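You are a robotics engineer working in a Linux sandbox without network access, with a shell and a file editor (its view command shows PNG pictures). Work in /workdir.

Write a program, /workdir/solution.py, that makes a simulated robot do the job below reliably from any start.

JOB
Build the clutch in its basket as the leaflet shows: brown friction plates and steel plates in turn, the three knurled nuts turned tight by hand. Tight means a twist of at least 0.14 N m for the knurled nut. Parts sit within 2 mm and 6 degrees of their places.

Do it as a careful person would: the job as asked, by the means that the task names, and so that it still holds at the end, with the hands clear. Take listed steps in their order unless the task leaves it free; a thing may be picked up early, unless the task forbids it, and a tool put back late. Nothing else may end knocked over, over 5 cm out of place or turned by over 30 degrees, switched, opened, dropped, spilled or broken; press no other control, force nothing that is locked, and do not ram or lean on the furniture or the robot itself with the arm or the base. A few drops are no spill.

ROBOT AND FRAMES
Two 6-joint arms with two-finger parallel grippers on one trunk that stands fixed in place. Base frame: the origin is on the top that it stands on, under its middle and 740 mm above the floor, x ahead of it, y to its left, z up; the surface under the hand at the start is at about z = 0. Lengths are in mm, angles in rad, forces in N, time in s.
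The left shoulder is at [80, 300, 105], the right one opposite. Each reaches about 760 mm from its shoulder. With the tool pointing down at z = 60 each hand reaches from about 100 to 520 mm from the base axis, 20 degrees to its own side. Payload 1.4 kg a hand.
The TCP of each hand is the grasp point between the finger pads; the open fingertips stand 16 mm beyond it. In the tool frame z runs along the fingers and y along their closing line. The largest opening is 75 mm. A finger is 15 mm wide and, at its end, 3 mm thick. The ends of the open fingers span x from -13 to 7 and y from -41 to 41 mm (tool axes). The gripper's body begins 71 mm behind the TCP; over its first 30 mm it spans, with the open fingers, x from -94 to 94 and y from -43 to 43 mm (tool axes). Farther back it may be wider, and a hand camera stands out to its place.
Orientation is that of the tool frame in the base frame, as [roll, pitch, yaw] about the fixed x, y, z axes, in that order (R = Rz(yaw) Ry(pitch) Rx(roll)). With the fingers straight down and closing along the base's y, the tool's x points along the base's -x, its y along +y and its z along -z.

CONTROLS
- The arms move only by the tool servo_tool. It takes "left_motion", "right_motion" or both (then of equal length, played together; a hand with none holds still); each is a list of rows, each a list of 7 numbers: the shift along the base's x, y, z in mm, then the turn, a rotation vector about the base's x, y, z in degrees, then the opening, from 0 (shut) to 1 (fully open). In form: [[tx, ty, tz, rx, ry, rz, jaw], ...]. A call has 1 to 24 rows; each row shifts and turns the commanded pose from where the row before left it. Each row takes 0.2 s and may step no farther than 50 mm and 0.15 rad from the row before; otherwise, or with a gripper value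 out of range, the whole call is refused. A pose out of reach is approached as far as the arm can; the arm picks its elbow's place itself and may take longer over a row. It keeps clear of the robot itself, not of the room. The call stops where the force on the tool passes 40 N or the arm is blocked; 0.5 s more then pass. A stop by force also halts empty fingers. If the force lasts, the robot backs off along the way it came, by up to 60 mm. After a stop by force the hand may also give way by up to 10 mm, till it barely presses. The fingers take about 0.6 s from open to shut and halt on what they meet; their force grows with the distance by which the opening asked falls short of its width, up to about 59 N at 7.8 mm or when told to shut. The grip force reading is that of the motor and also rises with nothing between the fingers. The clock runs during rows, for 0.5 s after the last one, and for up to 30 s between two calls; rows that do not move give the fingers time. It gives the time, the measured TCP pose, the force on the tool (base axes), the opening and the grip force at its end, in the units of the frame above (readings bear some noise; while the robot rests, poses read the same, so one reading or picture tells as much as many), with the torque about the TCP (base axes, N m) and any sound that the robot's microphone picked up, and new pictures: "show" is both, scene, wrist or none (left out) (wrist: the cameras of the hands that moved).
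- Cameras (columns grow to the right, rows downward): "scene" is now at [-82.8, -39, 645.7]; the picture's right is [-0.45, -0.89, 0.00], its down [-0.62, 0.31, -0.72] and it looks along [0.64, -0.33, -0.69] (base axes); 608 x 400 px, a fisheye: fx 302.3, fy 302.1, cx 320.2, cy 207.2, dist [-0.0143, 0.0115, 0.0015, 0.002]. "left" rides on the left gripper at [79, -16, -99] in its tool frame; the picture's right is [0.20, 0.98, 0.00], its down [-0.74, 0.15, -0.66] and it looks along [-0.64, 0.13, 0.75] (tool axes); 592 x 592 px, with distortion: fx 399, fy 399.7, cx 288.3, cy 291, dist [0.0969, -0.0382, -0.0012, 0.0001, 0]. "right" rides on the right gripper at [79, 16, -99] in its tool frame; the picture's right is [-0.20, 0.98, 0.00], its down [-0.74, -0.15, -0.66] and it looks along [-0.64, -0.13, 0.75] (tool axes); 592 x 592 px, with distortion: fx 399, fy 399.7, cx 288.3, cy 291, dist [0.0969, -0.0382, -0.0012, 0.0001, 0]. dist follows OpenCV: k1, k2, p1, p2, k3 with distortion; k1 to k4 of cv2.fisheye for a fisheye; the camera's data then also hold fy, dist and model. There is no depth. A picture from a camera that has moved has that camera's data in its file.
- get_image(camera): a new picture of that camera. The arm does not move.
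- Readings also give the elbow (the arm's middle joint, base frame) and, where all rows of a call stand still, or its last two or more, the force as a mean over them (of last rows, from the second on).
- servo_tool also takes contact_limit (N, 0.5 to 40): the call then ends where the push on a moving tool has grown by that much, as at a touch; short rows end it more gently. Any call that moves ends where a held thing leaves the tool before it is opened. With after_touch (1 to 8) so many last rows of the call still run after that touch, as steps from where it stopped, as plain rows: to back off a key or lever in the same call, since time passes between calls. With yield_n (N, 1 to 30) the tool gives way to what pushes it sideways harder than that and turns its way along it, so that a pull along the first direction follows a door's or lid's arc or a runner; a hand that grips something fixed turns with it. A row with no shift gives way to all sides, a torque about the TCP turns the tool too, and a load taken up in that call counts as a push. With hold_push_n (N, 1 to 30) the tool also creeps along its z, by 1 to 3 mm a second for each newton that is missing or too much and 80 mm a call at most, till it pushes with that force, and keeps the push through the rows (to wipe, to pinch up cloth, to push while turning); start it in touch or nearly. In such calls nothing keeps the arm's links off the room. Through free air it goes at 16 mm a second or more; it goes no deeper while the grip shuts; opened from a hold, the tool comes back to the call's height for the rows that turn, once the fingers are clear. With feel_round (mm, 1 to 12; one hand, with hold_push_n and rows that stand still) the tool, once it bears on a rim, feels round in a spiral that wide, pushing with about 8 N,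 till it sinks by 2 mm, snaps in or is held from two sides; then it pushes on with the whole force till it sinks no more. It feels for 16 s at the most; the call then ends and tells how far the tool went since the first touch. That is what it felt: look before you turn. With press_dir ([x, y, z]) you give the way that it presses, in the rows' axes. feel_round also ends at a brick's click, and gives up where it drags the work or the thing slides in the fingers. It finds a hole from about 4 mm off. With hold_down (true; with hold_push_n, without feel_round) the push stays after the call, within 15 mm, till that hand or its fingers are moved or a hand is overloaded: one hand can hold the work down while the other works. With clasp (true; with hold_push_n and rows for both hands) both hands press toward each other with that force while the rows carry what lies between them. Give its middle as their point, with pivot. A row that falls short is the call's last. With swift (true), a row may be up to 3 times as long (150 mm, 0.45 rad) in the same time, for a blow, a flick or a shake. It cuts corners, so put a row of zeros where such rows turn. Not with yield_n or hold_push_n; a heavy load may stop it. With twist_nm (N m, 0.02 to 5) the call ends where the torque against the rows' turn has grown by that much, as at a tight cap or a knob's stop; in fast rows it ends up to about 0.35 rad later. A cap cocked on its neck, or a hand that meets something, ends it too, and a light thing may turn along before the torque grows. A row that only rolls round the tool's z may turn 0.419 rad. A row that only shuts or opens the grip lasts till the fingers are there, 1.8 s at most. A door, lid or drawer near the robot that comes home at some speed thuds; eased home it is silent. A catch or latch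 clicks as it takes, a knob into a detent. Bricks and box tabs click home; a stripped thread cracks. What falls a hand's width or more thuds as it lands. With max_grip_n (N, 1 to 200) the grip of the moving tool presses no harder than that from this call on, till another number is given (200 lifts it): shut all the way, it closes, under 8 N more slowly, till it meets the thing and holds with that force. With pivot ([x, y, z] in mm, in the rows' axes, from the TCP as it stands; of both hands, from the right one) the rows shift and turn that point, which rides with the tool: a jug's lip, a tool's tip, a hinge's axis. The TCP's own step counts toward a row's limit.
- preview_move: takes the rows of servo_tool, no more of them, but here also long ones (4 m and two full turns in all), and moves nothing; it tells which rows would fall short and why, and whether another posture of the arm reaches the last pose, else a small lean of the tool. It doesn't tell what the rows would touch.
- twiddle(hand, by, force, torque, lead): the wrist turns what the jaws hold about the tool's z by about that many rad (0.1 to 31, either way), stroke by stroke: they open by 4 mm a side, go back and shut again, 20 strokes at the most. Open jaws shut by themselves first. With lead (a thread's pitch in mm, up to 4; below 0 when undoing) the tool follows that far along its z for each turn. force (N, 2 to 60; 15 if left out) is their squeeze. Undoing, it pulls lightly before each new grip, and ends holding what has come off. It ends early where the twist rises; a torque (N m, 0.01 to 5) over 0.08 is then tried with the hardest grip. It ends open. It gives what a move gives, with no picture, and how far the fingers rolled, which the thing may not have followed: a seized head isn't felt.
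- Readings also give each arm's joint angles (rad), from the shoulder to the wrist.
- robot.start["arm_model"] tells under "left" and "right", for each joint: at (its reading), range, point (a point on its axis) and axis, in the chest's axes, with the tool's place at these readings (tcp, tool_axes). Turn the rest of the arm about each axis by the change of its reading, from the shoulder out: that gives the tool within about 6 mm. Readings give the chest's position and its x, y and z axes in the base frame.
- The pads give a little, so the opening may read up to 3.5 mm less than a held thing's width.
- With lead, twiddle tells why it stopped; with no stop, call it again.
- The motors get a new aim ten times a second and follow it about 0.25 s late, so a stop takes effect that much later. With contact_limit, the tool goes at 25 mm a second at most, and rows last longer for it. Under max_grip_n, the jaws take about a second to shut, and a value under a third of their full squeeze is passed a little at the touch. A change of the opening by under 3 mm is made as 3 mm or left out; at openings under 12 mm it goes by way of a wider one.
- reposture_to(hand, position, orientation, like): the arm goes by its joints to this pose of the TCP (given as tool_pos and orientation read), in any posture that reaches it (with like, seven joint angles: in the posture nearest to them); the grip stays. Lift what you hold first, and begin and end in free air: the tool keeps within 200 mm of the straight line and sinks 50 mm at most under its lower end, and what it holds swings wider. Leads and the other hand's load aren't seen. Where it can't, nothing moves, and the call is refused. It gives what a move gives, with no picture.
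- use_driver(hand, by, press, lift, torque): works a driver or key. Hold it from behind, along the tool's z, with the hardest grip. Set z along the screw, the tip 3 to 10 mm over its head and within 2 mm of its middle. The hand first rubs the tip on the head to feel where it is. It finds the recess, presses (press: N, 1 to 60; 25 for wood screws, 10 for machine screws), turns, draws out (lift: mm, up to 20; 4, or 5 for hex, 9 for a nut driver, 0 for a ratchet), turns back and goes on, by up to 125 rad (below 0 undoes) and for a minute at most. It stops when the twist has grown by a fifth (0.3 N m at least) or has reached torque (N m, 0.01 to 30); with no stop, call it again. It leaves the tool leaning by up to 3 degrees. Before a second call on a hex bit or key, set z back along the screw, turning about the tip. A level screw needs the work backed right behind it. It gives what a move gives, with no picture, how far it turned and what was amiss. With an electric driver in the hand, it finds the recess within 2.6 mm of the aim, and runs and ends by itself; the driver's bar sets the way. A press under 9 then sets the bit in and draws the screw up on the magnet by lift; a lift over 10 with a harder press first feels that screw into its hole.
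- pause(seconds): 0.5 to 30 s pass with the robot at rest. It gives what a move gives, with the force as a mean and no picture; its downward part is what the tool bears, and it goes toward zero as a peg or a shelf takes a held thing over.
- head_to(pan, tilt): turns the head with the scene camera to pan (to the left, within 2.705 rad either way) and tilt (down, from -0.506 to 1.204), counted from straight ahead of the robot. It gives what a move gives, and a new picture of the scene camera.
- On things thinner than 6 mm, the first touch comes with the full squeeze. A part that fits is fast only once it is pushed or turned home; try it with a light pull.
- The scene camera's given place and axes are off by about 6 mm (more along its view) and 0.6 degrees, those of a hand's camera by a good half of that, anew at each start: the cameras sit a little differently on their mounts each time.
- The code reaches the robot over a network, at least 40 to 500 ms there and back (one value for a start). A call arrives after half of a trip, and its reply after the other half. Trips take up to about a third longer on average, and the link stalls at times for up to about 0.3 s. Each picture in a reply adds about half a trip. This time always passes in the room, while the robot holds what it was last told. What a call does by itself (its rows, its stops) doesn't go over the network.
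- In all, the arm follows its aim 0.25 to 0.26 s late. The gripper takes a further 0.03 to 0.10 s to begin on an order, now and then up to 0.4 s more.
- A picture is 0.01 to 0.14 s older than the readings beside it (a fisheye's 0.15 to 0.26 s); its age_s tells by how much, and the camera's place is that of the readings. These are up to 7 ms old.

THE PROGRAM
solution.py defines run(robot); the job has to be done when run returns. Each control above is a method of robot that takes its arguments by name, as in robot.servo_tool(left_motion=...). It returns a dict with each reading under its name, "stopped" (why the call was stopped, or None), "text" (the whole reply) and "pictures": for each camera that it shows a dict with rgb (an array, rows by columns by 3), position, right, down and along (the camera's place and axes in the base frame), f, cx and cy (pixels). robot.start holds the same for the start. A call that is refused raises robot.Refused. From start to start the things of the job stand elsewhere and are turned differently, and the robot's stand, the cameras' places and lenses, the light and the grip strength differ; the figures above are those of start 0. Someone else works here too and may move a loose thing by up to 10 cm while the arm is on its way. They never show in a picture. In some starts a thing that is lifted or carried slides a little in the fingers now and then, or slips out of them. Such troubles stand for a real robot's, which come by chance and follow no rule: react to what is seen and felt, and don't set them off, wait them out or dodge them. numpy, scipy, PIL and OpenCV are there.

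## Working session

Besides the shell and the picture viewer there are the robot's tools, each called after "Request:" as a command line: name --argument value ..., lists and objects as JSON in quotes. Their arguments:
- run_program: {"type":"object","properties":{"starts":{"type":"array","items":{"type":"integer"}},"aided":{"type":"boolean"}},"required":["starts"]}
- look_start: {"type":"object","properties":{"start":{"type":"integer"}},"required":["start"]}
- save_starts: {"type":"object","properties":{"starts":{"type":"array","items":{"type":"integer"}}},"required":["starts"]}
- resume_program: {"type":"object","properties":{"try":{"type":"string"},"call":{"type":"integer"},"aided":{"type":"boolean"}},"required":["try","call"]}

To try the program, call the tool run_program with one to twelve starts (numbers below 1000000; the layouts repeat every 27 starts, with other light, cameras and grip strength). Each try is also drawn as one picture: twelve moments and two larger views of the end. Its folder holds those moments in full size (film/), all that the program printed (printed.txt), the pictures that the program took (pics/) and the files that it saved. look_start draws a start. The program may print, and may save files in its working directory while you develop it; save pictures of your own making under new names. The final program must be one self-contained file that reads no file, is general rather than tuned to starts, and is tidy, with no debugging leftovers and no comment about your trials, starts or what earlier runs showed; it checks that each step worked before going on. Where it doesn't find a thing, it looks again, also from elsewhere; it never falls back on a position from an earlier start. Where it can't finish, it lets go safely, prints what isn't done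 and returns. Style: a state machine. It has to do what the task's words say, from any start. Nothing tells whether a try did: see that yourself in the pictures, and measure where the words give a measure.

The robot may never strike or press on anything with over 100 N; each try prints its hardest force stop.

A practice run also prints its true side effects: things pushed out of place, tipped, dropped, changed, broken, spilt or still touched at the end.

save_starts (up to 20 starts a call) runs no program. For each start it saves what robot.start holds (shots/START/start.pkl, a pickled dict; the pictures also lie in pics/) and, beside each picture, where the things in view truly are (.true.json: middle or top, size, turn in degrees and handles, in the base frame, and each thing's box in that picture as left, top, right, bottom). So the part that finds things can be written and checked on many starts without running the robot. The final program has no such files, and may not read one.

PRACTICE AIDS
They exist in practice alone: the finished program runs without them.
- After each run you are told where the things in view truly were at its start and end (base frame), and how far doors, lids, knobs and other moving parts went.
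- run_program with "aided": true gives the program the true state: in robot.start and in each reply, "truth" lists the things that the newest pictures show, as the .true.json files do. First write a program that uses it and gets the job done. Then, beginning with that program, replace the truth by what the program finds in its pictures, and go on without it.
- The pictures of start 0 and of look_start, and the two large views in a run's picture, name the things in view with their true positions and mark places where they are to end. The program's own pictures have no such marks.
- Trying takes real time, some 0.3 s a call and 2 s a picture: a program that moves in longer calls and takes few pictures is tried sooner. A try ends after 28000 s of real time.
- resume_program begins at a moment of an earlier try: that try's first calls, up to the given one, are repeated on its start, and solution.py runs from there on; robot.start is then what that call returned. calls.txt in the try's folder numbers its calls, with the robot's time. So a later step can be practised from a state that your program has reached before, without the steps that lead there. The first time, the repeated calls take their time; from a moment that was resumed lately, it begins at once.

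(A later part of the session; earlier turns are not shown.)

```bash
cd /workdir && cat src/f_find.py src/g_world.py
```

```text
# ---------------------------------------------------------------- finding things

RING = Shape(3).circle(51, 0)
AXES = [rz(radians(a)) @ ry(radians(t)) for t, step in ((25, 60), (48, 36), (70, 30), (90, 24), (115, 36))
        for a in range(0, 360, step)]


def on_bench(P, margin=0):
    return np.all((P[..., :2] > BENCH[0] + margin) & (P[..., :2] < BENCH[1] - margin), axis=-1)


def plan_grid(low, high, step, z):
    X, Y = np.meshgrid(np.arange(low[0], high[0], step), np.arange(low[1], high[1], step))
    return np.dstack([X, Y, 0 * X + z])


def tints(view, table_points=None):
    """Redness, blueness and brightness of each pixel as logarithms, counted from those of the table."""
    if 'tints' not in view.cache:
        g = np.log(cv2.GaussianBlur(view.rgb.astype(np.float32), (0, 0), 0.7 if view.fisheye else 1.2) + 6)
        tint = np.dstack([g[..., 0] - g[..., 1], g[..., 2] - g[..., 1], g[..., 1]])
        if table_points is None:
            table_points = view.ground(pixel_grid(view, 10), 0)
            table_points = table_points[on_bench(table_points)]
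            table_points = table_points[view.shows(table_points)]
        values = sample(tint, view.project(table_points)) if len(table_points) else tint[::8, ::8].reshape(-1, 3)
        values = values[(values[:, 2] > 3.9) & (np.abs(values[:, :2]).max(1) < 0.45)]
        table = [-0.1, -0.05, 4.8]
        if len(values) > 30:
            greenness = -values[:, 0] - values[:, 1]
            greenest = values[(greenness > np.percentile(greenness, 50)) & (values[:, 0] < np.percentile(values[:, 0], 60))]
            table = np.median(greenest if len(greenest) else values, 0)
        view.cache['tints'] = tint - np.float32(table)
    return view.cache['tints']


def coloured(tint, colour):
    red, blue, bright = np.moveaxis(tint, -1, 0)
    if colour == 'red':
        return (red > 0.45) & (red + 2 * blue > 0.35)
    if colour == 'yellow':
        return (blue < -0.38) & (red < -0.8 * blue - 0.12) & (red > 0.02)
    if colour == 'brown':
        return (red > 0.33) & (red > -0.9 * blue) & (red + 2 * blue < 0.35)
    if colour == 'cream':
        return (red > 0.07) & (red < 0.33) & (blue < -0.03) & (blue > -0.45) & (bright > 0.15)
    if colour == 'blue':
        return (blue > 0.25) & (red < -0.2)
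    if colour == 'table':
        return (np.abs(red + blue) < 0.13) & (np.abs(red) < 0.11) & (np.abs(bright) < 0.7)
    metal = (red + blue > 0.09) & (blue > -0.04) & (red > 0.02) & (red < 0.3) & (blue < 0.35)
    return metal | (bright < -1.25) if colour == 'metal' else metal & (bright < 0.25)


def find_fixture(view):
    """The fixture's pose in the base frame, from a picture of the scene camera."""
    step, half = 6, 70
    grid = plan_grid((-400, -950), (1050, 950), step, 10)
    uv = view.project(grid)
    ahead = plan_grid((80, -400), (500, 400), 10, 0).reshape(-1, 3)
    tint = sample(tints(view, ahead[view.framed(view.project(ahead))]), uv)
    picture = np.float32(np.dstack([coloured(tint, 'cream'), coloured(tint, 'blue')]) & view.framed(uv)[..., None])
    guesses = []
    for yaw in radians(np.arange(0, 360, 5)):
        P = plan_grid([-half * step] * 2, [half * step + 1] * 2, step, 0) @ rz(yaw)
        x, y = P[..., 0], np.abs(P[..., 1])
        rack = np.maximum(np.abs(x - 135) - 22, np.abs(y - 240) - 150)
        stand = np.min([norm(P[..., :2] - at, axis=-1) for at in STANDS], axis=0)
        cream = 1.0 * ((rack < 0) | (stand < 24)) - 0.8 * (((rack > 5) & (rack < 30)) | ((stand > 30) & (stand < 42)))
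        square = np.maximum(np.abs(x), y)
        blue = 3.0 * (square < 70) - 1.5 * ((square > 80) & (square < 110))
        _, score, _, (i, j) = cv2.minMaxLoc(cv2.matchTemplate(picture, np.float32(np.dstack([cream, blue])), cv2.TM_CCORR))
        guesses.append((score, pose(rz(yaw), grid[j + half, i + half] * [1, 1, 0])))
    fits = [view.fit(KIT, T, spread(15, 6, 0.7, 4), sigmas=(5, 4, 3, 2, 1.5, 1, 0.7))
            for _, T in sorted(guesses, key=lambda g: -g[0])[:2]]
    return max(fits, key=lambda f: f.score)


def find_leaflet(view):
    guesses = [pose(None, (222, y, 0)) for y in range(-120, 141, 12)]
    fits = [view.fit(LEAFLET, T, spread(15, 1, 0.5, 3), sigmas=(4, 2, 1)) for T in guesses]

    def contrast(fit):
        """Paper inside the outline, something darker outside."""
        heights = np.linspace(0.1, 0.9, 9)
        sides = [np.c_[134 * heights, 0 * heights + y, 265 * heights] for y in (-204, 204, -219, 219)]
        bright = [sample(tints(view), view.project(apply(fit.T, P)))[:, 2] for P in sides]
        return np.clip(np.r_[bright[0] - bright[2], bright[1] - bright[3]], -0.3, 0.3).mean()

    return max(fits, key=lambda f: f.score + 2 * contrast(f))


def agreement(view, shape, T, but=None):
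    """How well the picture's edges run along the shape's."""
    P, D = view.edges(shape, T, but)
    if len(P) < 8:
        return 0.0
    uv, n = view.trace(apply(T, P), D @ T[:3, :3].T)
    return (sample(view.grain(), uv) * np.c_[n[:, 0] ** 2 - n[:, 1] ** 2, 2 * n[:, 0] * n[:, 1]]).sum(1).mean()


def share(view, colour, P, but=None):
    """The share of the points P, as far as they show, that have a colour."""
    P = P[view.shows(P, but)]
    return coloured(sample(tints(view), view.project(P)), colour).mean() if len(P) else 0.0


def hoop(T, radius):
    a = np.linspace(0, 2 * pi, 61)[1:]
    return apply(T, np.c_[radius * cos(a), radius * sin(a), 0 * a])


def pixel_grid(view, step):
    return plan_grid((step / 2, step / 2), view.rgb.shape[1::-1], step, 0)[..., :2].reshape(-1, 2)


def ring_places(view, z):
    """Where circles of a plate's size show at about the height z."""
    step = 2.0
    corners = view.ground(pixel_grid(view, 24), z)
    corners = corners[on_bench(corners) & (norm(corners - view.eye, axis=1) < SIGHT)]
    if len(corners) < 4:
        return []
    grid = plan_grid(corners.min(0) - 50, corners.max(0) + 50, step, z)
    uv = view.project(grid)
    flat = sample(cv2.GaussianBlur(view.soft, (0, 0), 1.2), uv)
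    gx, gy = cv2.Sobel(flat, -1, 1, 0) / 8, cv2.Sobel(flat, -1, 0, 1) / 8
    xx, yy, xy = (gx * gx).sum(2), (gy * gy).sum(2), (gx * gy).sum(2)
    m = np.sqrt(xx + yy) + 1e-6
    weight = np.float32(view.framed(uv)) / ((m + 6) * m)
    X, Y = np.meshgrid(*[np.arange(-58, 59, step)] * 2)
    r = np.hypot(X, Y) + 1e-6
    band = np.exp(-0.5 * ((r - 51) / 1.6) ** 2)
    kernels = np.float32([X * X - Y * Y, 2 * X * Y] / r ** 2 * band / band.sum())
    match = sum(cv2.filter2D(image * weight, -1, kernel, borderType=cv2.BORDER_CONSTANT)
                for image, kernel in zip((xx - yy, 2 * xy), kernels))
    brown = np.float32(coloured(sample(tints(view), uv), 'brown') & view.framed(uv))
    lining = np.float32(np.abs(r - 44.7) < 5.5)
    match += 0.5 * cv2.filter2D(brown, -1, (lining - 0.5 * (r < 58) * (1 - lining)) / lining.sum(), borderType=cv2.BORDER_CONSTANT)
    peaks = (match == cv2.dilate(match, np.ones((13, 13)))) & (match > 0.1)
    return list(grid[peaks][np.argsort(-match[peaks])][:10])


def rating(view, kind, fit, but=None):
    """The fit with its score cut down where the picture lacks the part's colour."""
    if fit.count < (80 if kind in PLATES else 30):
        return Fit(fit.T)
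    if kind in PLATES:
        face = hoop(lifted(fit.T, -4 if kind is PRESSURE else kind.half), 45)
        brown = share(view, 'brown', face, but)
        colour = brown / 0.4 if kind is FRICTION else 1.3 - 2 * brown - 1.5 * share(view, 'table', face, but)
    else:
        skin = apply(fit.T, kind.shape.skin(2) * [0.85, 0.85, 0.9])
        colour = share(view, kind.colour, skin, but) / (0.75 if kind.colour in ('red', 'yellow') else 0.5)
    return Fit(fit.T, fit.score * np.clip(colour, 0, 1), fit.count, fit.info)


def plate_at(view, p, but=None):
    """The plate whose rim shows near the point p: its kind and its fit."""
    leans = [np.eye(3)] + [rot(rz(a) @ [0.2, 0, 0]) for a in np.arange(4) * pi / 2]
    rims = []
    for R in leans:
        rims.append(view.fit(RING, pose(R, p), spread(6, 8, 8, 1), sigmas=(5, 3, 2, 1), but=but))
        if rims[0].score > 0.6 or rims[0].count < 25:
            break
    rim = max(rims, key=lambda f: f.score)
    if rim.score < 0.3 or rim.count < 25:
        return None, Fit(rim.T)
    if share(view, 'brown', hoop(rim.T, 45), but) > 0.25:
        kinds = [FRICTION]
    else:
        kinds = [PRESSURE, STEEL] if share(view, 'metal', hoop(rim.T, 30), but) > 0.6 else [STEEL, PRESSURE]
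    found = []
    for kind in kinds:
        middle = pose(None, (0, 0, 4 if kind is PRESSURE else -kind.half))
        levels = [rim.T, pose(None, rim.T[:3, 3])] + ([rim.T @ pose(None, (0, 0, 6))] if kind is PRESSURE else [])
        turns = np.arange(0, kind.fold, 6 if kind is PRESSURE else 4)
        poses = sorted((T @ middle @ pose(rz(radians(a))) for T in levels for a in turns),
                       key=lambda T: -agreement(view, kind.shape, T, but))
        found += [(kind, rating(view, kind, view.fit(kind.shape, T, spread(5, 8, 6, 5), but=but), but)) for T in poses[:2]]
        if found[-1][1].score > 0.55:
            break
    return max(found, key=lambda f: f[1].score)


def blobs(view, colour):
    """Patches of a colour, of about a small part's size, that no known thing accounts for: middle pixel and mask."""
    mask = coloured(tints(view), colour)
    v, u = np.nonzero(mask[::2, ::2])
    if not len(u):
        return []
    ground = view.ground(2 * np.c_[u, v], 2)
    free = on_bench(ground, 25) & (norm(ground - view.eye, axis=1) < SIGHT)
    plain = colour in ('grey', 'metal')
    dark = tints(view)[2 * v, 2 * u, 2] < -0.7
    for owner, shape, T in view.solids:
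        # A small part may lie on the fixture or on a plate; there only a clear colour tells it from them.
        bears = owner is KIT or (isinstance(owner, Part) and owner.kind in PLATES)
        if not bears or (plain and shape not in (STAND, RACK)):
            test = free & ~dark if shape in (FRICTION.shape, STEEL.shape) else free
            free[np.flatnonzero(test)[view.behind(shape, T, ground[test], 2.0)]] = False
    keep = np.zeros(mask[::2, ::2].shape, np.uint8)
    keep[v[free], u[free]] = 1
    mask = np.uint8(mask) & np.kron(keep, np.ones((2, 2), np.uint8))[:mask.shape[0], :mask.shape[1]]
    mask = cv2.morphologyEx(cv2.morphologyEx(mask, cv2.MORPH_CLOSE, np.ones((3, 3))), cv2.MORPH_OPEN, np.ones((5, 5)))
    count, labels, stats, middles = cv2.connectedComponentsWithStats(mask)
    found = []
    for k in range(1, count):
        area = stats[k, cv2.CC_STAT_AREA] / view.scale(view.ground(middles[k], 10)) ** 2
        if (110 if plain else 70) < area < 1500 and view.framed(middles[k], 12):
            found.append((middles[k], labels == k))
    return found


def silhouette(view, kind, T):
    image = np.zeros(view.rgb.shape[:2], np.uint8)
    outline = cv2.convexHull(np.float32(view.project(apply(T, kind.shape.skin(2)))))
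    return cv2.fillConvexPoly(image, np.int32(16 * outline), 1, shift=4) > 0


def resting(kind, R, level):
    """The height of the middle of a part that lies on a level with the turn R."""
    return level - (kind.shape.skin(2) @ R[2]).min()


def seal_contrast(view, T):
    """How much darker than its races the bearing's seal shows."""
    face = T @ pose(None, (0, 0, 5 * np.sign(apply(inv(T), view.eye)[2])))
    outer, seal, inner = (np.median(sample(tints(view), view.project(hoop(face, r)))[:, 2]) for r in (11.8, 9, 6.1))
    return min(outer, inner) - seal


def small_part_at(view, kinds, pixel, mask, levels):
    """The small part that a patch shows: its kind and its fit. levels lists for each kind what it could stand on."""
    def guess(kind, R, level):
        return pose(R, view.ground(pixel, resting(kind, R, level)))

    def rated(kind, fit):
        fit = rating(view, kind, fit)
        fit.score *= min(1.0, 0.35 + (silhouette(view, kind, fit.T) & mask).sum() / mask.sum() / 1.3)
        if kind is BEARING:
            fit.score *= np.clip(seal_contrast(view, fit.T) / 0.35, 0, 1)
        return kind, fit

    reach = int(9 * view.scale(view.ground(pixel, 10))) + 2
    found = [rated(kind, view.search(kind.shape, [guess(kind, R, level)], spread(5, 0.7, 1.5, 1), reach))
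             for kind in kinds for level in levels[kind] for R in ([np.eye(3)] if kind.either_way else [np.eye(3), rx(pi)])]
    best = max(found, key=lambda f: f[1].score)
    if best[1].score < 0.56:
        for kind in kinds:
            turns = [R for R in AXES if R[2, 2] > -0.1 or not kind.either_way]
            slid = [view.slide(kind.shape, guess(kind, R, levels[kind][0]), reach) for R in turns]
            for fit in sorted(slid, key=lambda f: -f.score)[:5]:
                kind, fit = rated(kind, view.fit(kind.shape, fit.T, spread(5, 2, 15, 15), sigmas=(4, 3, 2.5, 1.5, 1, 0.7)))
                if fit.score - 0.03 > best[1].score:
                    best = kind, fit
    return best


# ---------------------------------------------------------------- what is known of the bench

CELLS = plan_grid(BENCH[0] + 10, BENCH[1], 20, 4).reshape(-1, 3)
PALM = Shape().block(BODY)
FOUND = 0.42                    # the score at which a part's model counts as fitting


def lies_on(a, b):
    """Whether part a would be moved if part b were lifted."""
    if a is b or norm((a.p - b.p)[:2]) > a.kind.radius + b.kind.radius + 25:
        return False
    A, B = (apply(part.T, part.kind.shape.skin(2)) for part in (a, b))
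    over, under = (P[cKDTree(Q[:, :2]).query(P[:, :2], distance_upper_bound=2.5)[0] < 9] for P, Q in ((A, B), (B, A)))
    if not len(over):
        return False
    if a.kind in SMALL and b.kind in PLATES and tilt(a.T) > 12:
        return over[:, 2].max() > under[:, 2].min()
    if b.kind in SMALL and a.kind in PLATES and tilt(b.T) > 12:
        return under[:, 2].max() <= over[:, 2].min()
    return over[:, 2].mean() > under[:, 2].mean()


class World:
    """The arms, the fixture and the parts, as the pictures have shown them."""

    def __init__(self, robot):
        self.robot = robot
        self.right, self.left = self.arms = Arm(robot, 'right'), Arm(robot, 'left')
        self.parts, self.furniture = [], []
        self.load = self.held = None            # the part in the hand, and its pose in the tool frame
        self.seen = np.zeros(len(CELLS), bool)

    def loose(self, kind=None):
        return [p for p in self.parts if not p.built and p is not self.load and kind in (None, p.kind)]

    def solids(self, arm, but=None):
        """All that an arm has to keep clear of."""
        columns = [(ARM_COLUMN, pose(None, other.base() * [1, 1, 0])) for other in self.arms if other is not arm]
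        parts = [(p.kind.shape, p.T) for p in self.parts if p is not but and p is not self.load]
        return FIXTURE + self.furniture + columns + parts

    def floor(self, but=None):
        """Points on all that lies or stands on the table."""
        solids = self.solids(None, but)
        return np.vstack([apply(T, shape.skin(4 if shape.size()[1] < 170 else 15)) for shape, T in solids])

    def likely(self, rounds):
        """The cells worth searching: first those round the fixture, later all."""
        x, y = np.abs(CELLS[:, :2] - (50, 0)).T
        near = ((x < 260) & (y < 520)) | (rounds > 1)
        taken = np.abs(CELLS[:, :2]).max(1) < 66
        for shape, T in self.furniture + [(ARM_COLUMN, pose(None, arm.base() * [1, 1, 0])) for arm in self.arms]:
            if shape is not ARM_PLATE:
                taken |= shape.hides(apply(inv(T), 1e4 * UP), apply(inv(T), CELLS), 5)
        return near & ~taken

    def spots(self, arm, part, R, cost=0.0):
        """Bare places within easy reach of the right arm, where an arm could put a part down with the turn R."""
        kind, floor = part.kind, self.floor(part)
        places = [(*cell[:2], resting(kind, R, 0)) for cell in CELLS[self.seen & on_bench(CELLS, 80)]]
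        spare = cKDTree(floor[:, :2]).query(np.reshape(places, (-1, 3))[:, :2])[0] - kind.radius - 6 * (kind is FRICTION)
        for at in STANDS if kind in PLATES else []:
            gaps = [norm(p.p[:2] - at) - p.kind.radius for p in self.parts if p is not part]
            places, spare = places + [(*at, 12 + kind.half)], np.r_[spare, min(gaps + [999]) - kind.radius]
        places = np.reshape(places, (-1, 3))
        own, right = (norm((places - a.base())[:, :2], axis=1) for a in (arm, self.right))
        costs = ((right - 320) / 70) ** 2 + (np.maximum(own - 400, 0) / 60) ** 2 + norm(places - part.p, axis=1) / 150
        costs += np.maximum(45 - spare, 0) / 8 + np.where(spare < (8 if kind in PLATES else 18), np.inf, 0)
        goals = []
        while len(goals) < 3 and len(costs) and costs.min() < np.inf:
            best = costs.argmin()
            goals.append(Goal(pose(R, places[best]), cost=cost + costs[best]))
            costs[norm(places - places[best], axis=1) < 70] = np.inf
        return goals

    # -- the scene camera

    def find_bench(self):
        """Finds the fixture and the leaflet, turning the head where the first picture doesn't show them."""
        picture = self.robot.start['pictures']['scene']
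        for pan in (-0.4, 0.1, -0.8, None):
            view = View(picture)
            fit = find_fixture(view)
            if fit.score > 0.36 and fit.count > 500:
                break
            if pan is None:
                raise Trouble('the basket is not to be seen')
            picture = self.robot.head_to(pan=pan, tilt=0.9)['pictures']['scene']
        view.T = inv(fit.T) @ view.T
        stand = inv(pose(swing(fit.T[:3, 2], UP) @ fit.T[:3, :3], fit.T[:3, 3] * [1, 1, 0]))
        self.furniture = [(WALL, pose()), (BINS, pose()), (POLE, stand), (LEAFLET, find_leaflet(view).T)]
        for arm in self.arms:
            arm.stand = stand
            self.furniture.append((ARM_PLATE, stand @ pose(None, arm.foot * [1, 1, 0])))

    # -- the hands' cameras

    def find_mount(self, arm, picture):
        """Finds where the camera sits on the hand from where its picture shows the fingers."""
        view = View(picture)
        fit = view.search(finger_shape(arm.width), [arm.reading], spread(7, 7, 0.35, 0.35), 30)
        arm.mount = inv(fit.T if fit.score > 0.4 else arm.reading) @ view.T
        return fit.score > 0.4

    def stage(self, view, arm):
        """Gives a hand's picture its camera's true pose and the solids that stand in it."""
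        tool = arm.tool()
        if self.load:
            self.load.T = tool @ self.held
        view.T = tool @ arm.mount
        view.solids = [(arm, finger_shape(arm.width), tool), (arm, PALM, tool)]
        view.solids += [(KIT, shape, T) for shape, T in FIXTURE] + [(p, p.kind.shape, p.T) for p in self.parts]
        view.solids += [(self, shape, T) for shape, T in self.furniture]
        view.solids += [(self, ARM_COLUMN, pose(None, other.base() * [1, 1, 0])) for other in self.arms]

    def fixture_in(self, view, arm, cov):
        """Fits the fixture to a hand's picture, searching as widely as the arm's errors call for."""
        if not arm.calibrated:
            draws = np.random.default_rng(0).multivariate_normal(np.zeros(6), cov, 16)
            slid = sorted((view.slide(BASKET, nudge(pose(), d), 90, KIT) for d in draws), key=lambda f: -f.score)
            fits = [view.fit(KIT, f.T, cov, pose(), (6, 4, 4, 2.5, 1.5, 1, 0.7), KIT) for f in slid[:4]]
            return max(fits, key=lambda f: f.score)
        middle = view.ground(view.centre * [1, 0.7], 20)
        A = np.c_[np.eye(3), np.cross(np.eye(3), middle).T]
        doubt = np.sqrt(np.trace(A @ cov @ A.T)) * view.scale(middle)
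        fit = view.fit(KIT, pose(), cov, but=KIT)
        if fit.count and fit.score < 0.45:
            wider = view.fit(KIT, view.slide(KIT, pose(), int(3 * doubt) + 3, KIT).T, cov, pose(), but=KIT)
            fit = max(fit, wider, key=lambda f: f.score)
        return fit

    def look(self, arm):
        """Takes a picture with a hand's camera, and corrects the arm's errors by the fixture in it."""
        view = View(arm.play([], 0, show='wrist')['pictures'][arm.hand])
        for again in (True, False):
            self.stage(view, arm)
            J, cov, before = arm.sensitivity(), arm.cov, arm.tool()
            fit = self.fixture_in(view, arm, J @ cov @ J.T)
            if fit.score < 0.36 or fit.count < (100 if arm.calibrated else 500):
                return view
            arm.learn(J, fit)
            arm.calibrated = True
            if not again or norm(gap(before, arm.tool())[:3]) < 4:
                break
            arm.cov = cov
        self.stage(view, arm)
        return view

    def revisit(self, view, part):
        """Fits a known part anew, and forgets it if it is plainly not there."""
        kind, scale = part.kind, view.scale(part.p)
        shown = view.shows(apply(part.T, kind.shape.skin(4)), part).mean()
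        if shown < 0.4 or scale < view.focal[0] / SIGHT:
            return
        cov = spread(3, 0.7, 2, 3) if tilt(part.T) % 176 < 4 else spread(3, 2, 4, 4)
        fit = rating(view, kind, view.fit(kind.shape, part.T, cov, but=part), part)
        if fit.score < FOUND + 0.1:
            wider = rating(view, kind, view.search(kind.shape, [part.T], cov, int(7 * scale), but=part), part)
            fit = max(fit, wider, key=lambda f: f.score)
        closer = scale * shown > 1.25 * part.sure
        if fit.score > FOUND + (0.08 if closer and shown > 0.7 else 0):
            if scale * shown > 0.75 * part.sure:
                part.T, part.sure = fit.T, scale * shown
            part.view = view.given
        elif shown > 0.7 and (scale * shown > 0.6 * part.sure or fit.score < 0.15):
            self.parts.remove(part)
        view.solids = [s for s in view.solids if s[0] is not part] + [(part, kind.shape, part.T)] * (part in self.parts)

    def levels(self, view, kind, pixel, floor):
        """The heights that a small part could stand on where a pixel shows it."""
        found = [z for x, y, z in POCKETS.get(kind, ()) if norm(view.ground(pixel, z + kind.half)[:2] - (x, y)) < 9]
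        for level in np.arange(0.0, 100, 2):
            below = floor[np.abs(floor[:, :2] - view.ground(pixel, level + kind.half)[:2]).max(1) < 5, 2]
            top = below.max() if len(below) else 0.0
            if (abs(top - level) <= 1 or level == 0) and all(abs(min(top, level + 1) - z) > 1.5 for z in found):
                found.append(top if level else 0.0)
        return sorted(found)[:4]

    def discover(self, view):
        """Adds the parts that a picture shows and that are not known yet."""
        def add(kind, fit):
            if fit.score < FOUND:
                return
            p, skin = fit.T[:3, 3], apply(fit.T, kind.shape.skin(4))
            shown = view.shows(skin).mean()
            twin = any((part.kind in SMALL) == (kind in SMALL) and norm(part.p - p) < 11 for part in self.parts)
            if shown > 0.35 and not twin and skin[:, 2].min() > -4 and (kind in SMALL or skin[:, 2].min() < 20):
                self.parts.append(Part(kind, fit.T, view.scale(p) * shown, view.given))
                view.solids.append((self.parts[-1], kind.shape, fit.T))

        def wanted(kind):
            return sum(p.built for p in self.parts if p.kind is kind) < kind.count

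        for p in ring_places(view, 14) if any(map(wanted, PLATES)) else []:
            known = any(part.kind in PLATES and norm((part.p - p)[:2]) < 25 for part in self.parts)
            if not known and norm(p[:2]) > 60 and view.shows(hoop(pose(None, p), 45)).mean() > 0.33:
                add(*plate_at(view, p))
        floor = self.floor()
        for colour, kinds in (('red', [SPRING]), ('yellow', [NUT]), ('metal', [BEARING, PIN, RETAINER])):
            kinds = list(filter(wanted, kinds))
            for pixel, mask in blobs(view, colour) if kinds else []:
                near = floor[norm(np.cross(floor - view.eye, view.rays(pixel)), axis=1) < 25]
                add(*small_part_at(view, kinds, pixel, mask, {kind: self.levels(view, kind, pixel, near) for kind in kinds}))

    def perceive(self, arm):
        """Looks, and brings what is known of the loose parts up to date."""
        view = self.look(arm)
        for part in sorted(self.loose(), key=lambda p: -p.p[2]):
            self.revisit(view, part)
        self.discover(view)
        near = norm(CELLS - view.eye, axis=1) < SIGHT - 50
        near[near] = view.framed(view.project(CELLS[near]), 25)
        view.solids = [s for s in view.solids if s[1] not in (STAND, RACK, FRICTION.shape, STEEL.shape)]
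        self.seen[near] |= view.shows(CELLS[near])
        return view

    def weigh(self, view, arm):
        """Finds how the part lies in the fingers; tells whether it is there."""
        part, tool = self.load, arm.tool()
        frame = np.kron(np.eye(2), tool[:3, :3])
        sizes = [2, 1.2, 2, 3, 5, 3] if part.kind in PLATES else [2, 0.5, 2, 2, 6, 2]
        cov = frame @ np.diag(np.r_[sizes[:3], radians(sizes[3:])] ** 2) @ frame.T
        fit = rating(view, part.kind, view.fit(part.kind.shape, part.T, cov, sigmas=(6, 4, 2.5, 1.5, 1, 0.7), but=part), part)
        if fit.score < 0.55:
            pad = pose(None, (0, 0, 12))
            guesses = [tool @ pad @ pose(ry(radians(a))) @ inv(pad) @ self.held for a in (0, -8, 8, -17, 17, -28, 28, -42, 42)]
            wider = rating(view, part.kind, view.search(part.kind.shape, guesses, cov, 28, but=part), part)
            fit = max(fit, wider, key=lambda f: f.score)
        if fit.score > 0.33:
            part.T, self.held = fit.T, inv(tool) @ fit.T
        return fit.score > 0.33

    def seated(self, view, part):
        """Fits a part that has been let go over its place."""
        kind = part.kind
        guesses = [lifted(part.T, h) for h in (0, -3, 3, 7, 12, 18)]
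        fits = [rating(view, kind, view.fit(kind.shape, T, spread(1.5, 2, 2, 3), but=part), part) for T in guesses]
        return max(fits, key=lambda f: f.score)
```

```bash
cd /workdir && cat src/h_job.py; cat build.sh; cat dev/trace.py dev/m_survey.py dev/logproxy.py
```

```text
# ---------------------------------------------------------------- the job

@dataclass
class Step:
    """One part's place in the clutch. The heights are those of the part's underside."""
    kind: Kind
    at: np.ndarray
    floor: float                # where it rests in the end
    rim: float                  # where it first meets something
    release: tuple              # the lowest and the highest at which it may be let go

    def pose(self, height):
        return pose(None, (*self.at[:2], height + self.kind.half))

    def goal(self):
        low, high = self.release
        return Goal(self.pose(low), self.rim - low, STUD_TOP + 12 - low, high - low, seat=True)


def leaflet_steps():
    middle, steps, z = np.zeros(2), [], STACK_FLOOR
    for kind in [FRICTION, STEEL] * 3 + [FRICTION]:
        steps.append(Step(kind, middle, z, 62, (59, 65)))
        z += 2 * kind.half
    z = HUB_TOP
    steps.append(Step(PRESSURE, middle, z, STUD_TOP, (z, z + 12)))
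    steps.append(Step(BEARING, middle, z + 14, z + 20, (z + 14, z + 18.5)))
    steps.append(Step(PIN, middle, z + 15.05, z + 24, (z + 15.05, z + 20)))
    steps += [Step(SPRING, post, z + 6, STUD_TOP, (z + 6, z + 20)) for post in POSTS]
    steps += [Step(RETAINER, post, z + 34, STUD_TOP, (z + 34, z + 39)) for post in POSTS]
    steps += [Step(NUT, post, 90.5, STUD_TOP, (99.5, 99.5)) for post in POSTS]
    return steps


PARKED = np.array([-1.7, 0.05, 1.5, 1.45, pi / 2, 0.0])
DETOUR = 30.0                   # what it costs to put a part down and take it anew


class Job:
    """The state machine. Each state does its part and returns the next state."""

    def __init__(self, robot):
        self.robot, self.world = robot, World(robot)
        self.todo = leaflet_steps()
        self.arm = self.world.right
        self.part = self.plan = None
        self.outlooks, self.rounds, self.troubles = {}, 0, 0

    def run(self):
        state = self.prepare
        while state:
            try:
                state = state()
            except (Trouble, self.robot.Refused) as trouble:
                print('Trouble:', trouble)
                self.troubles += 1
                state = self.recover if self.troubles < 12 else None if state == self.finish else self.finish
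        left = [step.kind for step in self.todo]
        if left:
            print('Not done:', ', '.join('%d x %s' % (left.count(kind), kind.name) for kind in dict.fromkeys(left)))

    # -- moves that the states share

    def travel(self, arm, q):
        world = self.world
        load = (world.load.kind, world.held) if world.load else None
        arm.follow(Space(world.solids(arm)).route(arm, q, load))
        if arm.cut_short:
            raise Trouble('the %s arm did not get through: %s' % (arm.hand, arm.cut_short))

    def rise(self, arm, height):
        """Lifts the hand straight out of its work."""
        q = arm.angles(arm.aim)
        arm.follow([raised(arm, q, h) for h in np.linspace(0, height, 4)[1:]], step=14)

    def engage(self, arm):
        """Parks the other arm, and lets this one learn its errors on the basket if it hasn't yet."""
        for other in self.world.arms:
            if other is not arm and norm(other.q - PARKED) > 0.3:
                self.travel(other, PARKED)
        self.arm = arm
        if arm.calibrated:
            return
        for distance, rolls in ((330, (0, 40, -40)), (250, (70, 45)), (250, (-70, -45)), (380, (20, -20))):
            if (distance < 350 or not arm.calibrated) and self.turn_to(arm, 40 * UP, distance, rolls):
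                self.world.look(arm)
        if not arm.calibrated:
            raise Trouble('the %s hand does not see the basket' % arm.hand)

    def turn_to(self, arm, p, distance, rolls=(0, 45, -45, 90, -90)):
        """Brings a hand's camera to where it sees p; tells whether there is such a place."""
        space, arm.jaw = Space(self.world.solids(arm)), OPEN
        for q in viewpoints(arm, p, distance, rolls):
            if space.room(arm, q, OPEN, OPEN) > (15 if arm.calibrated else 35) and space.clear(arm, q, p):
                self.travel(arm, q)
                return True
        return False

    def scan(self, arm, least=3):
        """Looks at the largest stretch of bench that has not been seen; tells whether there was one."""
        world, arm.jaw = self.world, OPEN
        wanted = ~world.seen & world.likely(self.rounds)
        if arm not in self.outlooks:
            self.outlooks[arm] = outlooks(arm, Space(world.solids(arm)), CELLS[wanted], self.rounds)
        choices = self.outlooks[arm]
        gains = [covered(arm, q, CELLS[wanted]).sum() for q in choices]
        if not choices or max(gains) < least:
            return False
        best = np.argmax([gain / (1 + 0.3 * norm(q - arm.q)) for gain, q in zip(gains, choices)])
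        self.engage(arm)
        self.travel(arm, choices.pop(best))
        world.perceive(arm)
        return True

    def sight(self):
        """Looks at the part in the hand and at what lies under it."""
        view = self.world.look(self.arm)
        if not self.holding() or not self.world.weigh(view, self.arm):
            raise Trouble('the %s is not in the fingers as it should be' % self.part.kind.name)
        return view

    def holding(self):
        return -5 < self.arm.width - self.plan.grip.width < 4

    # -- planning

    def goals(self, arm, part):
        """Where a part may go next."""
        world, step = self.world, self.todo[0]
        due = part.kind is step.kind and not any(p is not part and in_clutch(p) for p in world.loose())
        goals = [step.goal()] if due and (arm is world.right or part.kind is not NUT) else []
        goals += world.spots(arm, part, np.eye(3), DETOUR * (1 + part.moves) * due)
        if tilt(part.T) > 100 and not part.kind.either_way and part.kind in SMALL:
            goals += world.spots(arm, part, ry(pi / 2), 3 * DETOUR)
        return goals

    def plan_for(self, part):
        world, best = self.world, None
        for arm in world.arms:
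            extra = 0 if arm is self.arm else 4
            bound = (best.cost if best else np.inf) - extra - 6 * (arm is world.left)
            if bound > 0 and norm((part.p - arm.base())[:2]) < 760:
                plan = make_plan(arm, part, self.goals(arm, part), world.solids(arm, part), bound)
                if plan:
                    plan.cost += extra + 6 * (arm is world.left)
                    best = plan
        return best

    def topmost(self, part):
        """The part that has to be moved first in order to get at this one."""
        passed = [part]
        while True:
            above = [p for p in self.world.loose() if p not in passed and lies_on(p, passed[-1])]
            if not above:
                return passed[-1]
            passed.append(max(above, key=lambda p: p.p[2]))

    # -- states

    def prepare(self):
        world = self.world
        world.find_bench()
        for arm in world.arms:
            if not world.find_mount(arm, self.robot.start['pictures'][arm.hand]):
                self.travel(arm, folded(0))
                world.find_mount(arm, arm.play([], 0, show='wrist')['pictures'][arm.hand])
        self.engage(world.right)
        return self.survey

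    def survey(self):
        return self.survey if self.scan(self.world.right, 12) else self.choose

    def search(self):
        """Looks on for a part that is missing; in the end all over again, from other sides and farther out."""
        world = self.world
        if not any(self.scan(arm) for arm in sorted(world.arms, key=lambda arm: arm is not self.arm)):
            self.rounds, self.outlooks, world.seen[:] = self.rounds + 1, {}, False
            if self.rounds > 5:
                print('No', self.todo[0].kind.name, 'is to be found')
                return self.finish
        return self.choose

    def choose(self):
        world = self.world
        if not self.todo:
            return self.finish
        parts = [p for p in world.loose() if in_clutch(p)] or world.loose(self.todo[0].kind)
        if not parts:
            return self.search

        def effort(part):
            reach = norm((part.p - world.right.base())[:2])
            return 200 * part.tries + 400 * (self.topmost(part) is not part) + abs(reach - 330) + 3 * tilt(part.T) % 540

        self.part = self.topmost(min(parts, key=effort))
        return self.inspect

    def inspect(self):
        """Looks at the part from above, till the way to take it is settled."""
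        world, part = self.world, self.part
        self.plan = self.plan_for(part) if part.sure > 1 else None
        for _ in range(5):
            if self.plan:
                arm, grip, hover = self.plan.arm, self.plan.grip, None
                self.engage(arm)
                arm.jaw, q = grip.loose, arm.solve(self.plan.take @ inv(grip.held), -0.05)
                self.travel(arm, raised(arm, q, HOVER))
            else:
                arm = min(world.arms, key=lambda a: norm((part.p - a.base())[:2]) - 250 * (a is world.right))
                self.engage(arm)
                rolls = np.roll((0, 60, -60, 30, -30, 90, -90), -part.tries)[:3]
                if not any(self.turn_to(arm, part.p, distance, rolls) for distance in (180, 230, 300)):
                    part.tries += 1
                    raise Trouble('the %s cannot be looked at' % part.kind.name)
            view, had_plan = world.perceive(arm), self.plan
            if part not in world.parts:
                world.seen[norm(CELLS - part.p, axis=1) < 150] = False
                self.outlooks = {}
                return self.choose
            if self.topmost(part) is not part:
                return self.choose
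            if had_plan and part.view is view.given and renew(self.plan, part, world.solids(arm, part)):
                return self.grasp
            self.plan = self.plan_for(part) if part.view is view.given or not had_plan else None
            if not self.plan and not had_plan:
                return self.make_room
        part.tries += 1
        raise Trouble('the %s does not show well enough' % part.kind.name)

    def make_room(self):
        """Moves a neighbour aside where the fingers can't get at a part."""
        part = self.part
        part.tries += 1
        gaps = {p: norm((p.p - part.p)[:2]) - p.kind.radius - part.kind.radius for p in self.world.loose() if p is not part}
        for other in sorted((p for p in gaps if gaps[p] < 60 and p.moves < 2), key=gaps.get):
            if self.plan_for(self.topmost(other)):
                self.part = self.topmost(other)
                return self.inspect
        raise Trouble('there is no way to take the %s' % part.kind.name)

    def grasp(self):
        world, arm, part, grip = self.world, self.arm, self.part, self.plan.grip
        tool = self.plan.take @ inv(grip.held)
        q = arm.solve(tool, -0.05)
        part.barred.append(tool)
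        part.tries += 1
        arm.follow([raised(arm, q, h) for h in (28, 12, 4, -1.5)], step=13)
        if not arm.cut_short:
            arm.settle(tool, 2, 1.3, 2)
        if arm.cut_short or norm(gap(tool, arm.tool())[:3]) > 3.5:
            raise Trouble('the fingers did not get round the %s' % part.kind.name)
        arm.grip(grip.squeeze)
        if not self.holding():
            arm.grip(grip.loose)
            raise Trouble('the fingers missed the %s' % part.kind.name)
        world.load, world.held = part, grip.held.copy()
        world.held[::2, 3] = (inv(arm.tool()) @ self.plan.take)[::2, 3]
        self.rise(arm, max(HOVER, STUD_TOP + 15 - part.p[2] + part.kind.half) if in_clutch(part) else HOVER)
        self.sight()
        part.barred, part.tries = [], part.tries - 1
        return self.carry

    def carry(self):
        """Brings the part over the best place for it, as it lies in the fingers."""
        world, arm, part, plan = self.world, self.arm, self.part, self.plan
        plan.grip = Grip(world.held, plan.grip.width, plan.grip.loose)
        options = []
        for goal in self.goals(arm, part):
            cost = goal.cost + slant_cost(part.kind, plan.grip, goal) + 100 * (goal.seat and part.tries > 1)
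            if cost < min([option[0] for option in options] + [np.inf]):
                more, put = best_put(arm, part.kind, plan.grip, goal, Space(world.solids(arm), goal.T[:3, 3]))
                options.append((cost + more, goal, put))
        cost, plan.goal, plan.put = min(options + [(np.inf, None, None)], key=lambda option: option[0])
        if cost == np.inf:
            raise Trouble('there is no place for the %s' % part.kind.name)
        height = plan.goal.hover - (plan.put - plan.goal.T)[2, 3]
        self.travel(arm, raised(arm, arm.solve(plan.put @ inv(world.held)), height))
        return self.insert if plan.goal.seat else self.put_down

    def put_down(self):
        world, arm, part, put = self.world, self.arm, self.part, self.plan.put
        self.sight()
        q = arm.solve(put @ inv(world.held), -0.05)
        if q is None:
            return self.carry
        arm.follow([raised(arm, q, h) for h in (28, 12, 4, -3)], step=10)
        self.let_go(HOVER)
        part.T, part.sure, part.moves, part.tries = put, 1.1, part.moves + 1, 0
        world.perceive(arm)
        return self.choose

    def let_go(self, height):
        self.arm.grip(self.plan.grip.loose)
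        self.world.load = None
        self.rise(self.arm, height)

    def insert(self):
        """Lines the part up by sight just over its place, and lowers it till it is in."""
        world, arm, part, plan, step = self.world, self.arm, self.part, self.plan, self.todo[0]
        rim = plan.goal.entry - (plan.put - plan.goal.T)[2, 3]

        def tool(height):
            return lifted(plan.put, height) @ inv(world.held)

        self.sight()
        if norm(gap(plan.grip.held, world.held) / [4, 4, 4, 0.12, 0.12, 0.12]) > 1:
            return self.carry
        for _ in range(5):
            above = max(rim, 0) + 3
            arm.glide(tool(above + 5), tool(above))
            self.sight()
            arm.glide(tool(above - 1), tool(above - 3), tool(-3), step=5)
            self.sight()
            if part.p[2] - plan.put[2, 3] < 1.5 + 2 * (part.kind in PLATES):
                break
            self.rise(arm, above + 10 - (part.p[2] - plan.put[2, 3]))
        else:
            part.tries += 2
            raise Trouble('the %s does not go into its place' % part.kind.name)
        if part.kind is NUT:
            return self.tighten
        self.let_go(STUD_TOP + 12 - step.release[0] - (part.kind.half if part.kind in SMALL else 0))
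        return self.check

    def tighten(self):
        arm = self.arm
        self.world.load = None
        for _ in range(8):
            reply = arm.read(self.robot.twiddle(hand=arm.hand, by=20, force=15, torque=0.2, lead=1.0))
            arm.aim = arm.reading
            if reply['stopped']:
                break
        arm.jaw = self.plan.grip.loose
        self.let_go(30)
        return self.check

    def check(self):
        """Sees whether the part sits in its place; if not, it counts as loose again."""
        world, part, step = self.world, self.part, self.todo[0]
        seat = step.pose(step.floor)
        part.T = seat @ pose(self.plan.put[:3, :3])
        view = world.look(self.arm)
        fit = world.seated(view, part)
        part.T, part.sure, part.view = fit.T, view.scale(part.p), view.given
        part.built, self.troubles = True, 0
        self.todo.pop(0)
        return self.choose

    def recover(self):
        """Gets the hand clear. A part that is still in it goes on its way; one that has left it is looked for."""
        world, arm = self.world, self.arm
        if not world.furniture or arm.mount is None:
            return self.prepare
        part = world.load
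        if arm.tool()[2, 3] < STUD_TOP + 40:
            self.rise(arm, STUD_TOP + 25 - arm.tool()[2, 3] if norm(arm.tool()[:2, 3]) < 70 else HOVER)
        if part and self.holding():
            world.weigh(world.look(arm), arm)
            return self.carry
        if part:
            world.load = None
            world.parts.remove(part)
            world.seen[norm((CELLS - arm.tool()[:3, 3])[:, :2], axis=1) < 250] = False
            self.outlooks = {}
            return self.survey
        return self.choose

    def finish(self):
        """Puts down what is still held, and takes the hand away."""
        world, arm = self.world, self.arm
        if world.load:
            for goal in world.spots(arm, world.load, np.eye(3)):
                q = arm.solve(pose(arm.tool()[:3, :3], goal.T[:3, 3] + arm.tool()[:3, 3] - world.load.p))
                if q is not None:
                    self.travel(arm, raised(arm, q, HOVER))
                    arm.follow([q], step=10)
                    break
            self.let_go(HOVER)
        if world.furniture:
            self.travel(arm, folded(arm.q[0]))


def in_clutch(part):
    return norm(part.p[:2]) < 62 and part.p[2] > 25


def run(robot):
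    Job(robot).run()
#!/bin/bash
# build.sh [dev main file]  -> solution.py ; dev/sol.py = src only ; dev/soldev.py = src + trace
cd /workdir
cat src/[a-z]_*.py > dev/sol.py
cat dev/sol.py dev/logproxy.py dev/trace.py > dev/soldev.py
if [ -n "$1" ]; then cat dev/soldev.py "$1" > /tmp/sol.py; else cp dev/sol.py /tmp/sol.py; fi
python -m py_compile /tmp/sol.py && cp /tmp/sol.py solution.py
import sys as _sys, resource as _res, traceback as _tb
_L = {'f': None, 'robot': None}
def log(*a):
    if _L['f'] is None: _L['f'] = open(_L.get('path', 'log.txt'), 'w')
    r = _L['robot']; print('#%d t%.0f c%.0f' % (r.n, r.last.get('clock', 0), _tm.process_time()), *a, file=_L['f'], flush=True)
SHORT = {FRICTION: 'F', STEEL: 'S', PRESSURE: 'PP', BEARING: 'bear', PIN: 'pin', SPRING: 'spr', RETAINER: 'ret', NUT: 'nut', None: '-'}
def ps(T): return '(%.1f,%.1f,%.1f t%.0f y%.0f)' % (*T[:3, 3], tilt(T), np.degrees(np.arctan2(T[1, 0], T[0, 0])))
def pp(p): return SHORT[p.kind] + ps(p.T) + 's%.1f' % p.sure
def gs(d): return '[%.1f %.1f %.1f|%.1f %.1f %.1f]' % (*d[:3], *np.degrees(d[3:]))
def wrap(cls, name, before=None, after=None):
    f = getattr(cls, name) if cls else globals()[name]
    def g(*a, **k):
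        c = before(*a, **k) if before else None
        r = f(*a, **k)
        if after: after(r, c, *a, **k)
        return r
    g.__name__ = name
    if cls: setattr(cls, name, g)
    else: globals()[name] = g
def _state(name):
    def b(job):
        log('==', name, pp(job.part) if job.part and name in ('inspect', 'grasp', 'make_room') else '', 'todo%d' % len(job.todo) if name == 'choose' else '')
        if name in ('choose', 'tighten', 'insert') and _L.get('snap', True): snapshot(job, name)
    wrap(Job, name, b)
for _n in 'prepare search choose inspect make_room grasp carry put_down insert tighten check recover finish'.split(): _state(_n)
_CONST = {'KIT': KIT, **{SHORT[k]: k for k in PLATES + SMALL}, **{n: globals()[n] for n in 'WALL BINS POLE LEAFLET ARM_PLATE'.split()}}
class _P(_pk.Pickler):
    def persistent_id(s, o):
        if isinstance(o, Proxy) or o is _L['robot']: return 'robot'
        for k, v in _CONST.items():
            if o is v: return k
        if type(o).__module__ == __name__ and isinstance(o, type): return 'cls:' + o.__name__
        if o is _mk: return 'cls:_mk'
    def reducer_override(s, o):
        if type(o).__name__ in ('Job', 'World', 'Arm', 'Part', 'Step', 'Plan', 'Grip', 'Goal'): return _mk, (type(o).__name__,), o.__dict__
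        return NotImplemented
def _mk(n): return object.__new__(globals()[n])
class _U(_pk.Unpickler):
    def persistent_load(s, k): return _L['robot'] if k == 'robot' else globals()[k[4:]] if k.startswith('cls:') else _CONST[k]
def snapshot(job, name):
    o, job.outlooks = job.outlooks, {}
    _os.makedirs('snap', exist_ok=True)
    with open('snap/%04d_%s.pkl' % (job.robot.n, name), 'wb') as f: _P(f).dump(job)
    job.outlooks = o
def restore(path):
    job = _U(open(path, 'rb')).load(); n = len(job.todo); job.todo = job.todo if _L.get('keep') else leaflet_steps()[-n:]; return job
def _kit(r, c, w, view, arm, cov):
    m = view.ground(view.centre * [1, .7], 20); d = apply(r.T, m) - m
    log('   kit %.2f n%d shift %.1f %.1f %.1f' % (r.score, r.count, *d))
wrap(World, 'fixture_in', None, _kit)
def _perc(r, c, w, arm):
    new = [p for p in w.parts if p not in c]; gone = [p for p in c if p not in w.parts]
    moved = [pp(p) for p in c if p in w.parts and norm(p.p - c[p][:3, 3]) > 2]
    log('   perceive', arm.hand[0], '+', ' '.join(map(pp, new)), '-', ' '.join(map(pp, gone)), '~', ' '.join(moved))
wrap(World, 'perceive', lambda w, arm: {p: p.T for p in w.parts}, _perc)
wrap(World, 'weigh', lambda w, v, a: w.held, lambda r, c, w, v, a: log('   weigh', r, '%.2f' % _L.get('rate', 0), gs(gap(c, w.held)), 'part', ps(w.load.T), 'w%.1f' % a.width, 'F', a.force))
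wrap(None, 'rating', None, lambda r, c, *a, **k: _L.__setitem__('rate', r.score))
wrap(World, 'seated', None, lambda r, c, w, v, p: log('   seated', SHORT[p.kind], '%.2f n%d' % (r.score, r.count), ps(r.T), 'off', gs(gap(p.T, r.T))))
def _plan(r, c, job, part):
    log('   plan', pp(part), None if not r else '%s cost %.1f slant %.0f w%.0f held %s q %s -> %s %s' % (r.arm.hand[0], r.cost, r.grip.slant, r.grip.width, r.grip.held[:3, 3], r.arm.solve(r.take @ inv(r.grip.held), -.1), 'seat' if r.goal.seat else 'spot', ps(r.put)))
wrap(Job, 'plan_for', None, _plan)
wrap(Arm, 'grip', None, lambda r, c, a, w, **k: log('   grip %.0f -> %.1f tool %s' % (w, a.width, ps(a.tool()))))
wrap(Arm, 'play', None, lambda r, c, a, *x, **k: a.cut_short and log('   CUT', a.cut_short))
def _tr(self, *a): Exception.__init__(self, *a); log('!! TROUBLE', *a)
Trouble.__init__ = _tr
def which(robot):
    key = np.array(robot.start['pictures']['scene']['position']) if 'scene' in robot.start['pictures'] else np.zeros(3)
    m = _pk.load(open('/workdir/dev/startkeys.pkl', 'rb'))
    return next((s for s, k in m.items() if norm(k - key) < .01), None)
def summary(job):
    log('parts', ' '.join(map(pp, job.world.parts)))
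    print('calls', job.robot.n, 'cpu %.0f' % _tm.process_time(), 'MB', _res.getrusage(0).ru_maxrss // 1024, 'todo', len(job.todo))
def run(robot):
    n = which(robot); robot = _L['robot'] = Proxy(robot); job = Job(robot); log('start', n, _os.getcwd())
    def stop():
        if n in (1, 12, 9):
            for _ in range(8):
                if not job.scan(job.world.left, 25): break
        return None
    job.choose = stop; World.discover = lambda *a: None
    try: job.run()
    except Exception: log(_tb.format_exc())
    summary(job)
    if n in (0, 8, 23):
        arm = job.world.right; job.travel(arm, folded(0.)); rng = np.random.default_rng(n); out = []
        for k in range(260):
            az = rng.uniform(-.6, .9); r = rng.uniform(100, 230)
            T = pose(rz(az) @ ry(-radians(rng.uniform(-40, 25))) @ rx(radians(rng.normal() * 8)) @ rz(radians(rng.uniform(-115, 115))) @ DOWN, (60 + r * cos(az), -300 + r * sin(az), rng.uniform(10, 170)))
            q = arm.angles(T)
            if np.any(q < LOWEST + .02) or np.any(q > HIGHEST - .02): continue
            M = nudge(T, np.r_[130 * cos(az), 130 * sin(az), 0, 0, 0, 0])
            rows = [[*map(float, np.r_[d[:3], np.degrees(d[3:])]), .8] for d in (gap(arm.aim, M), gap(M, T))]
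            try: out.append((T, robot._r.preview_move(right_motion=rows)['text']))
            except robot.Refused as e: out.append((T, 'REF ' + str(e)))
        _pk.dump(out, open('probe.pkl', 'wb'))

# ======== dev only
import pickle as _pk, time as _tm, os as _os
class Proxy:
    def __init__(s, robot):
        s._r = robot; s.start = robot.start; s.Refused = robot.Refused; s.n = 0; s._f = open('calls.pkl', 'wb'); s.last = robot.start
        _pk.dump(('start', {}, robot.start), s._f)
    def __getattr__(s, name):
        f = getattr(s._r, name)
        def call(**kw):
            s.n += 1
            try: r = f(**kw)
            except s._r.Refused as e:
                _pk.dump((name, kw, str(e)), s._f); s._f.flush(); raise
            q = dict(r)
            if q.get('pictures'): q['pictures'] = {k: {**v, 'rgb': cv2.imencode('.png', v['rgb'])[1]} for k, v in q['pictures'].items()}
            _pk.dump((name, kw, q), s._f); s._f.flush(); s.last = r
            return r
        return call
np.set_printoptions(precision=2, suppress=True, linewidth=170)
def draw(view, shape, T, img=None, scale=2, col=(0, 255, 0), but=None):
    if img is None: img = cv2.resize(view.rgb, None, fx=scale, fy=scale, interpolation=cv2.INTER_CUBIC)
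    P, _ = view.edges(shape, T, but)
    if len(P):
        for u in (view.project(apply(T, P)) + .5) * scale - .5: cv2.circle(img, (int(u[0] * 16), int(u[1] * 16)), 12, col, -1, cv2.LINE_AA, 4)
    return img
```

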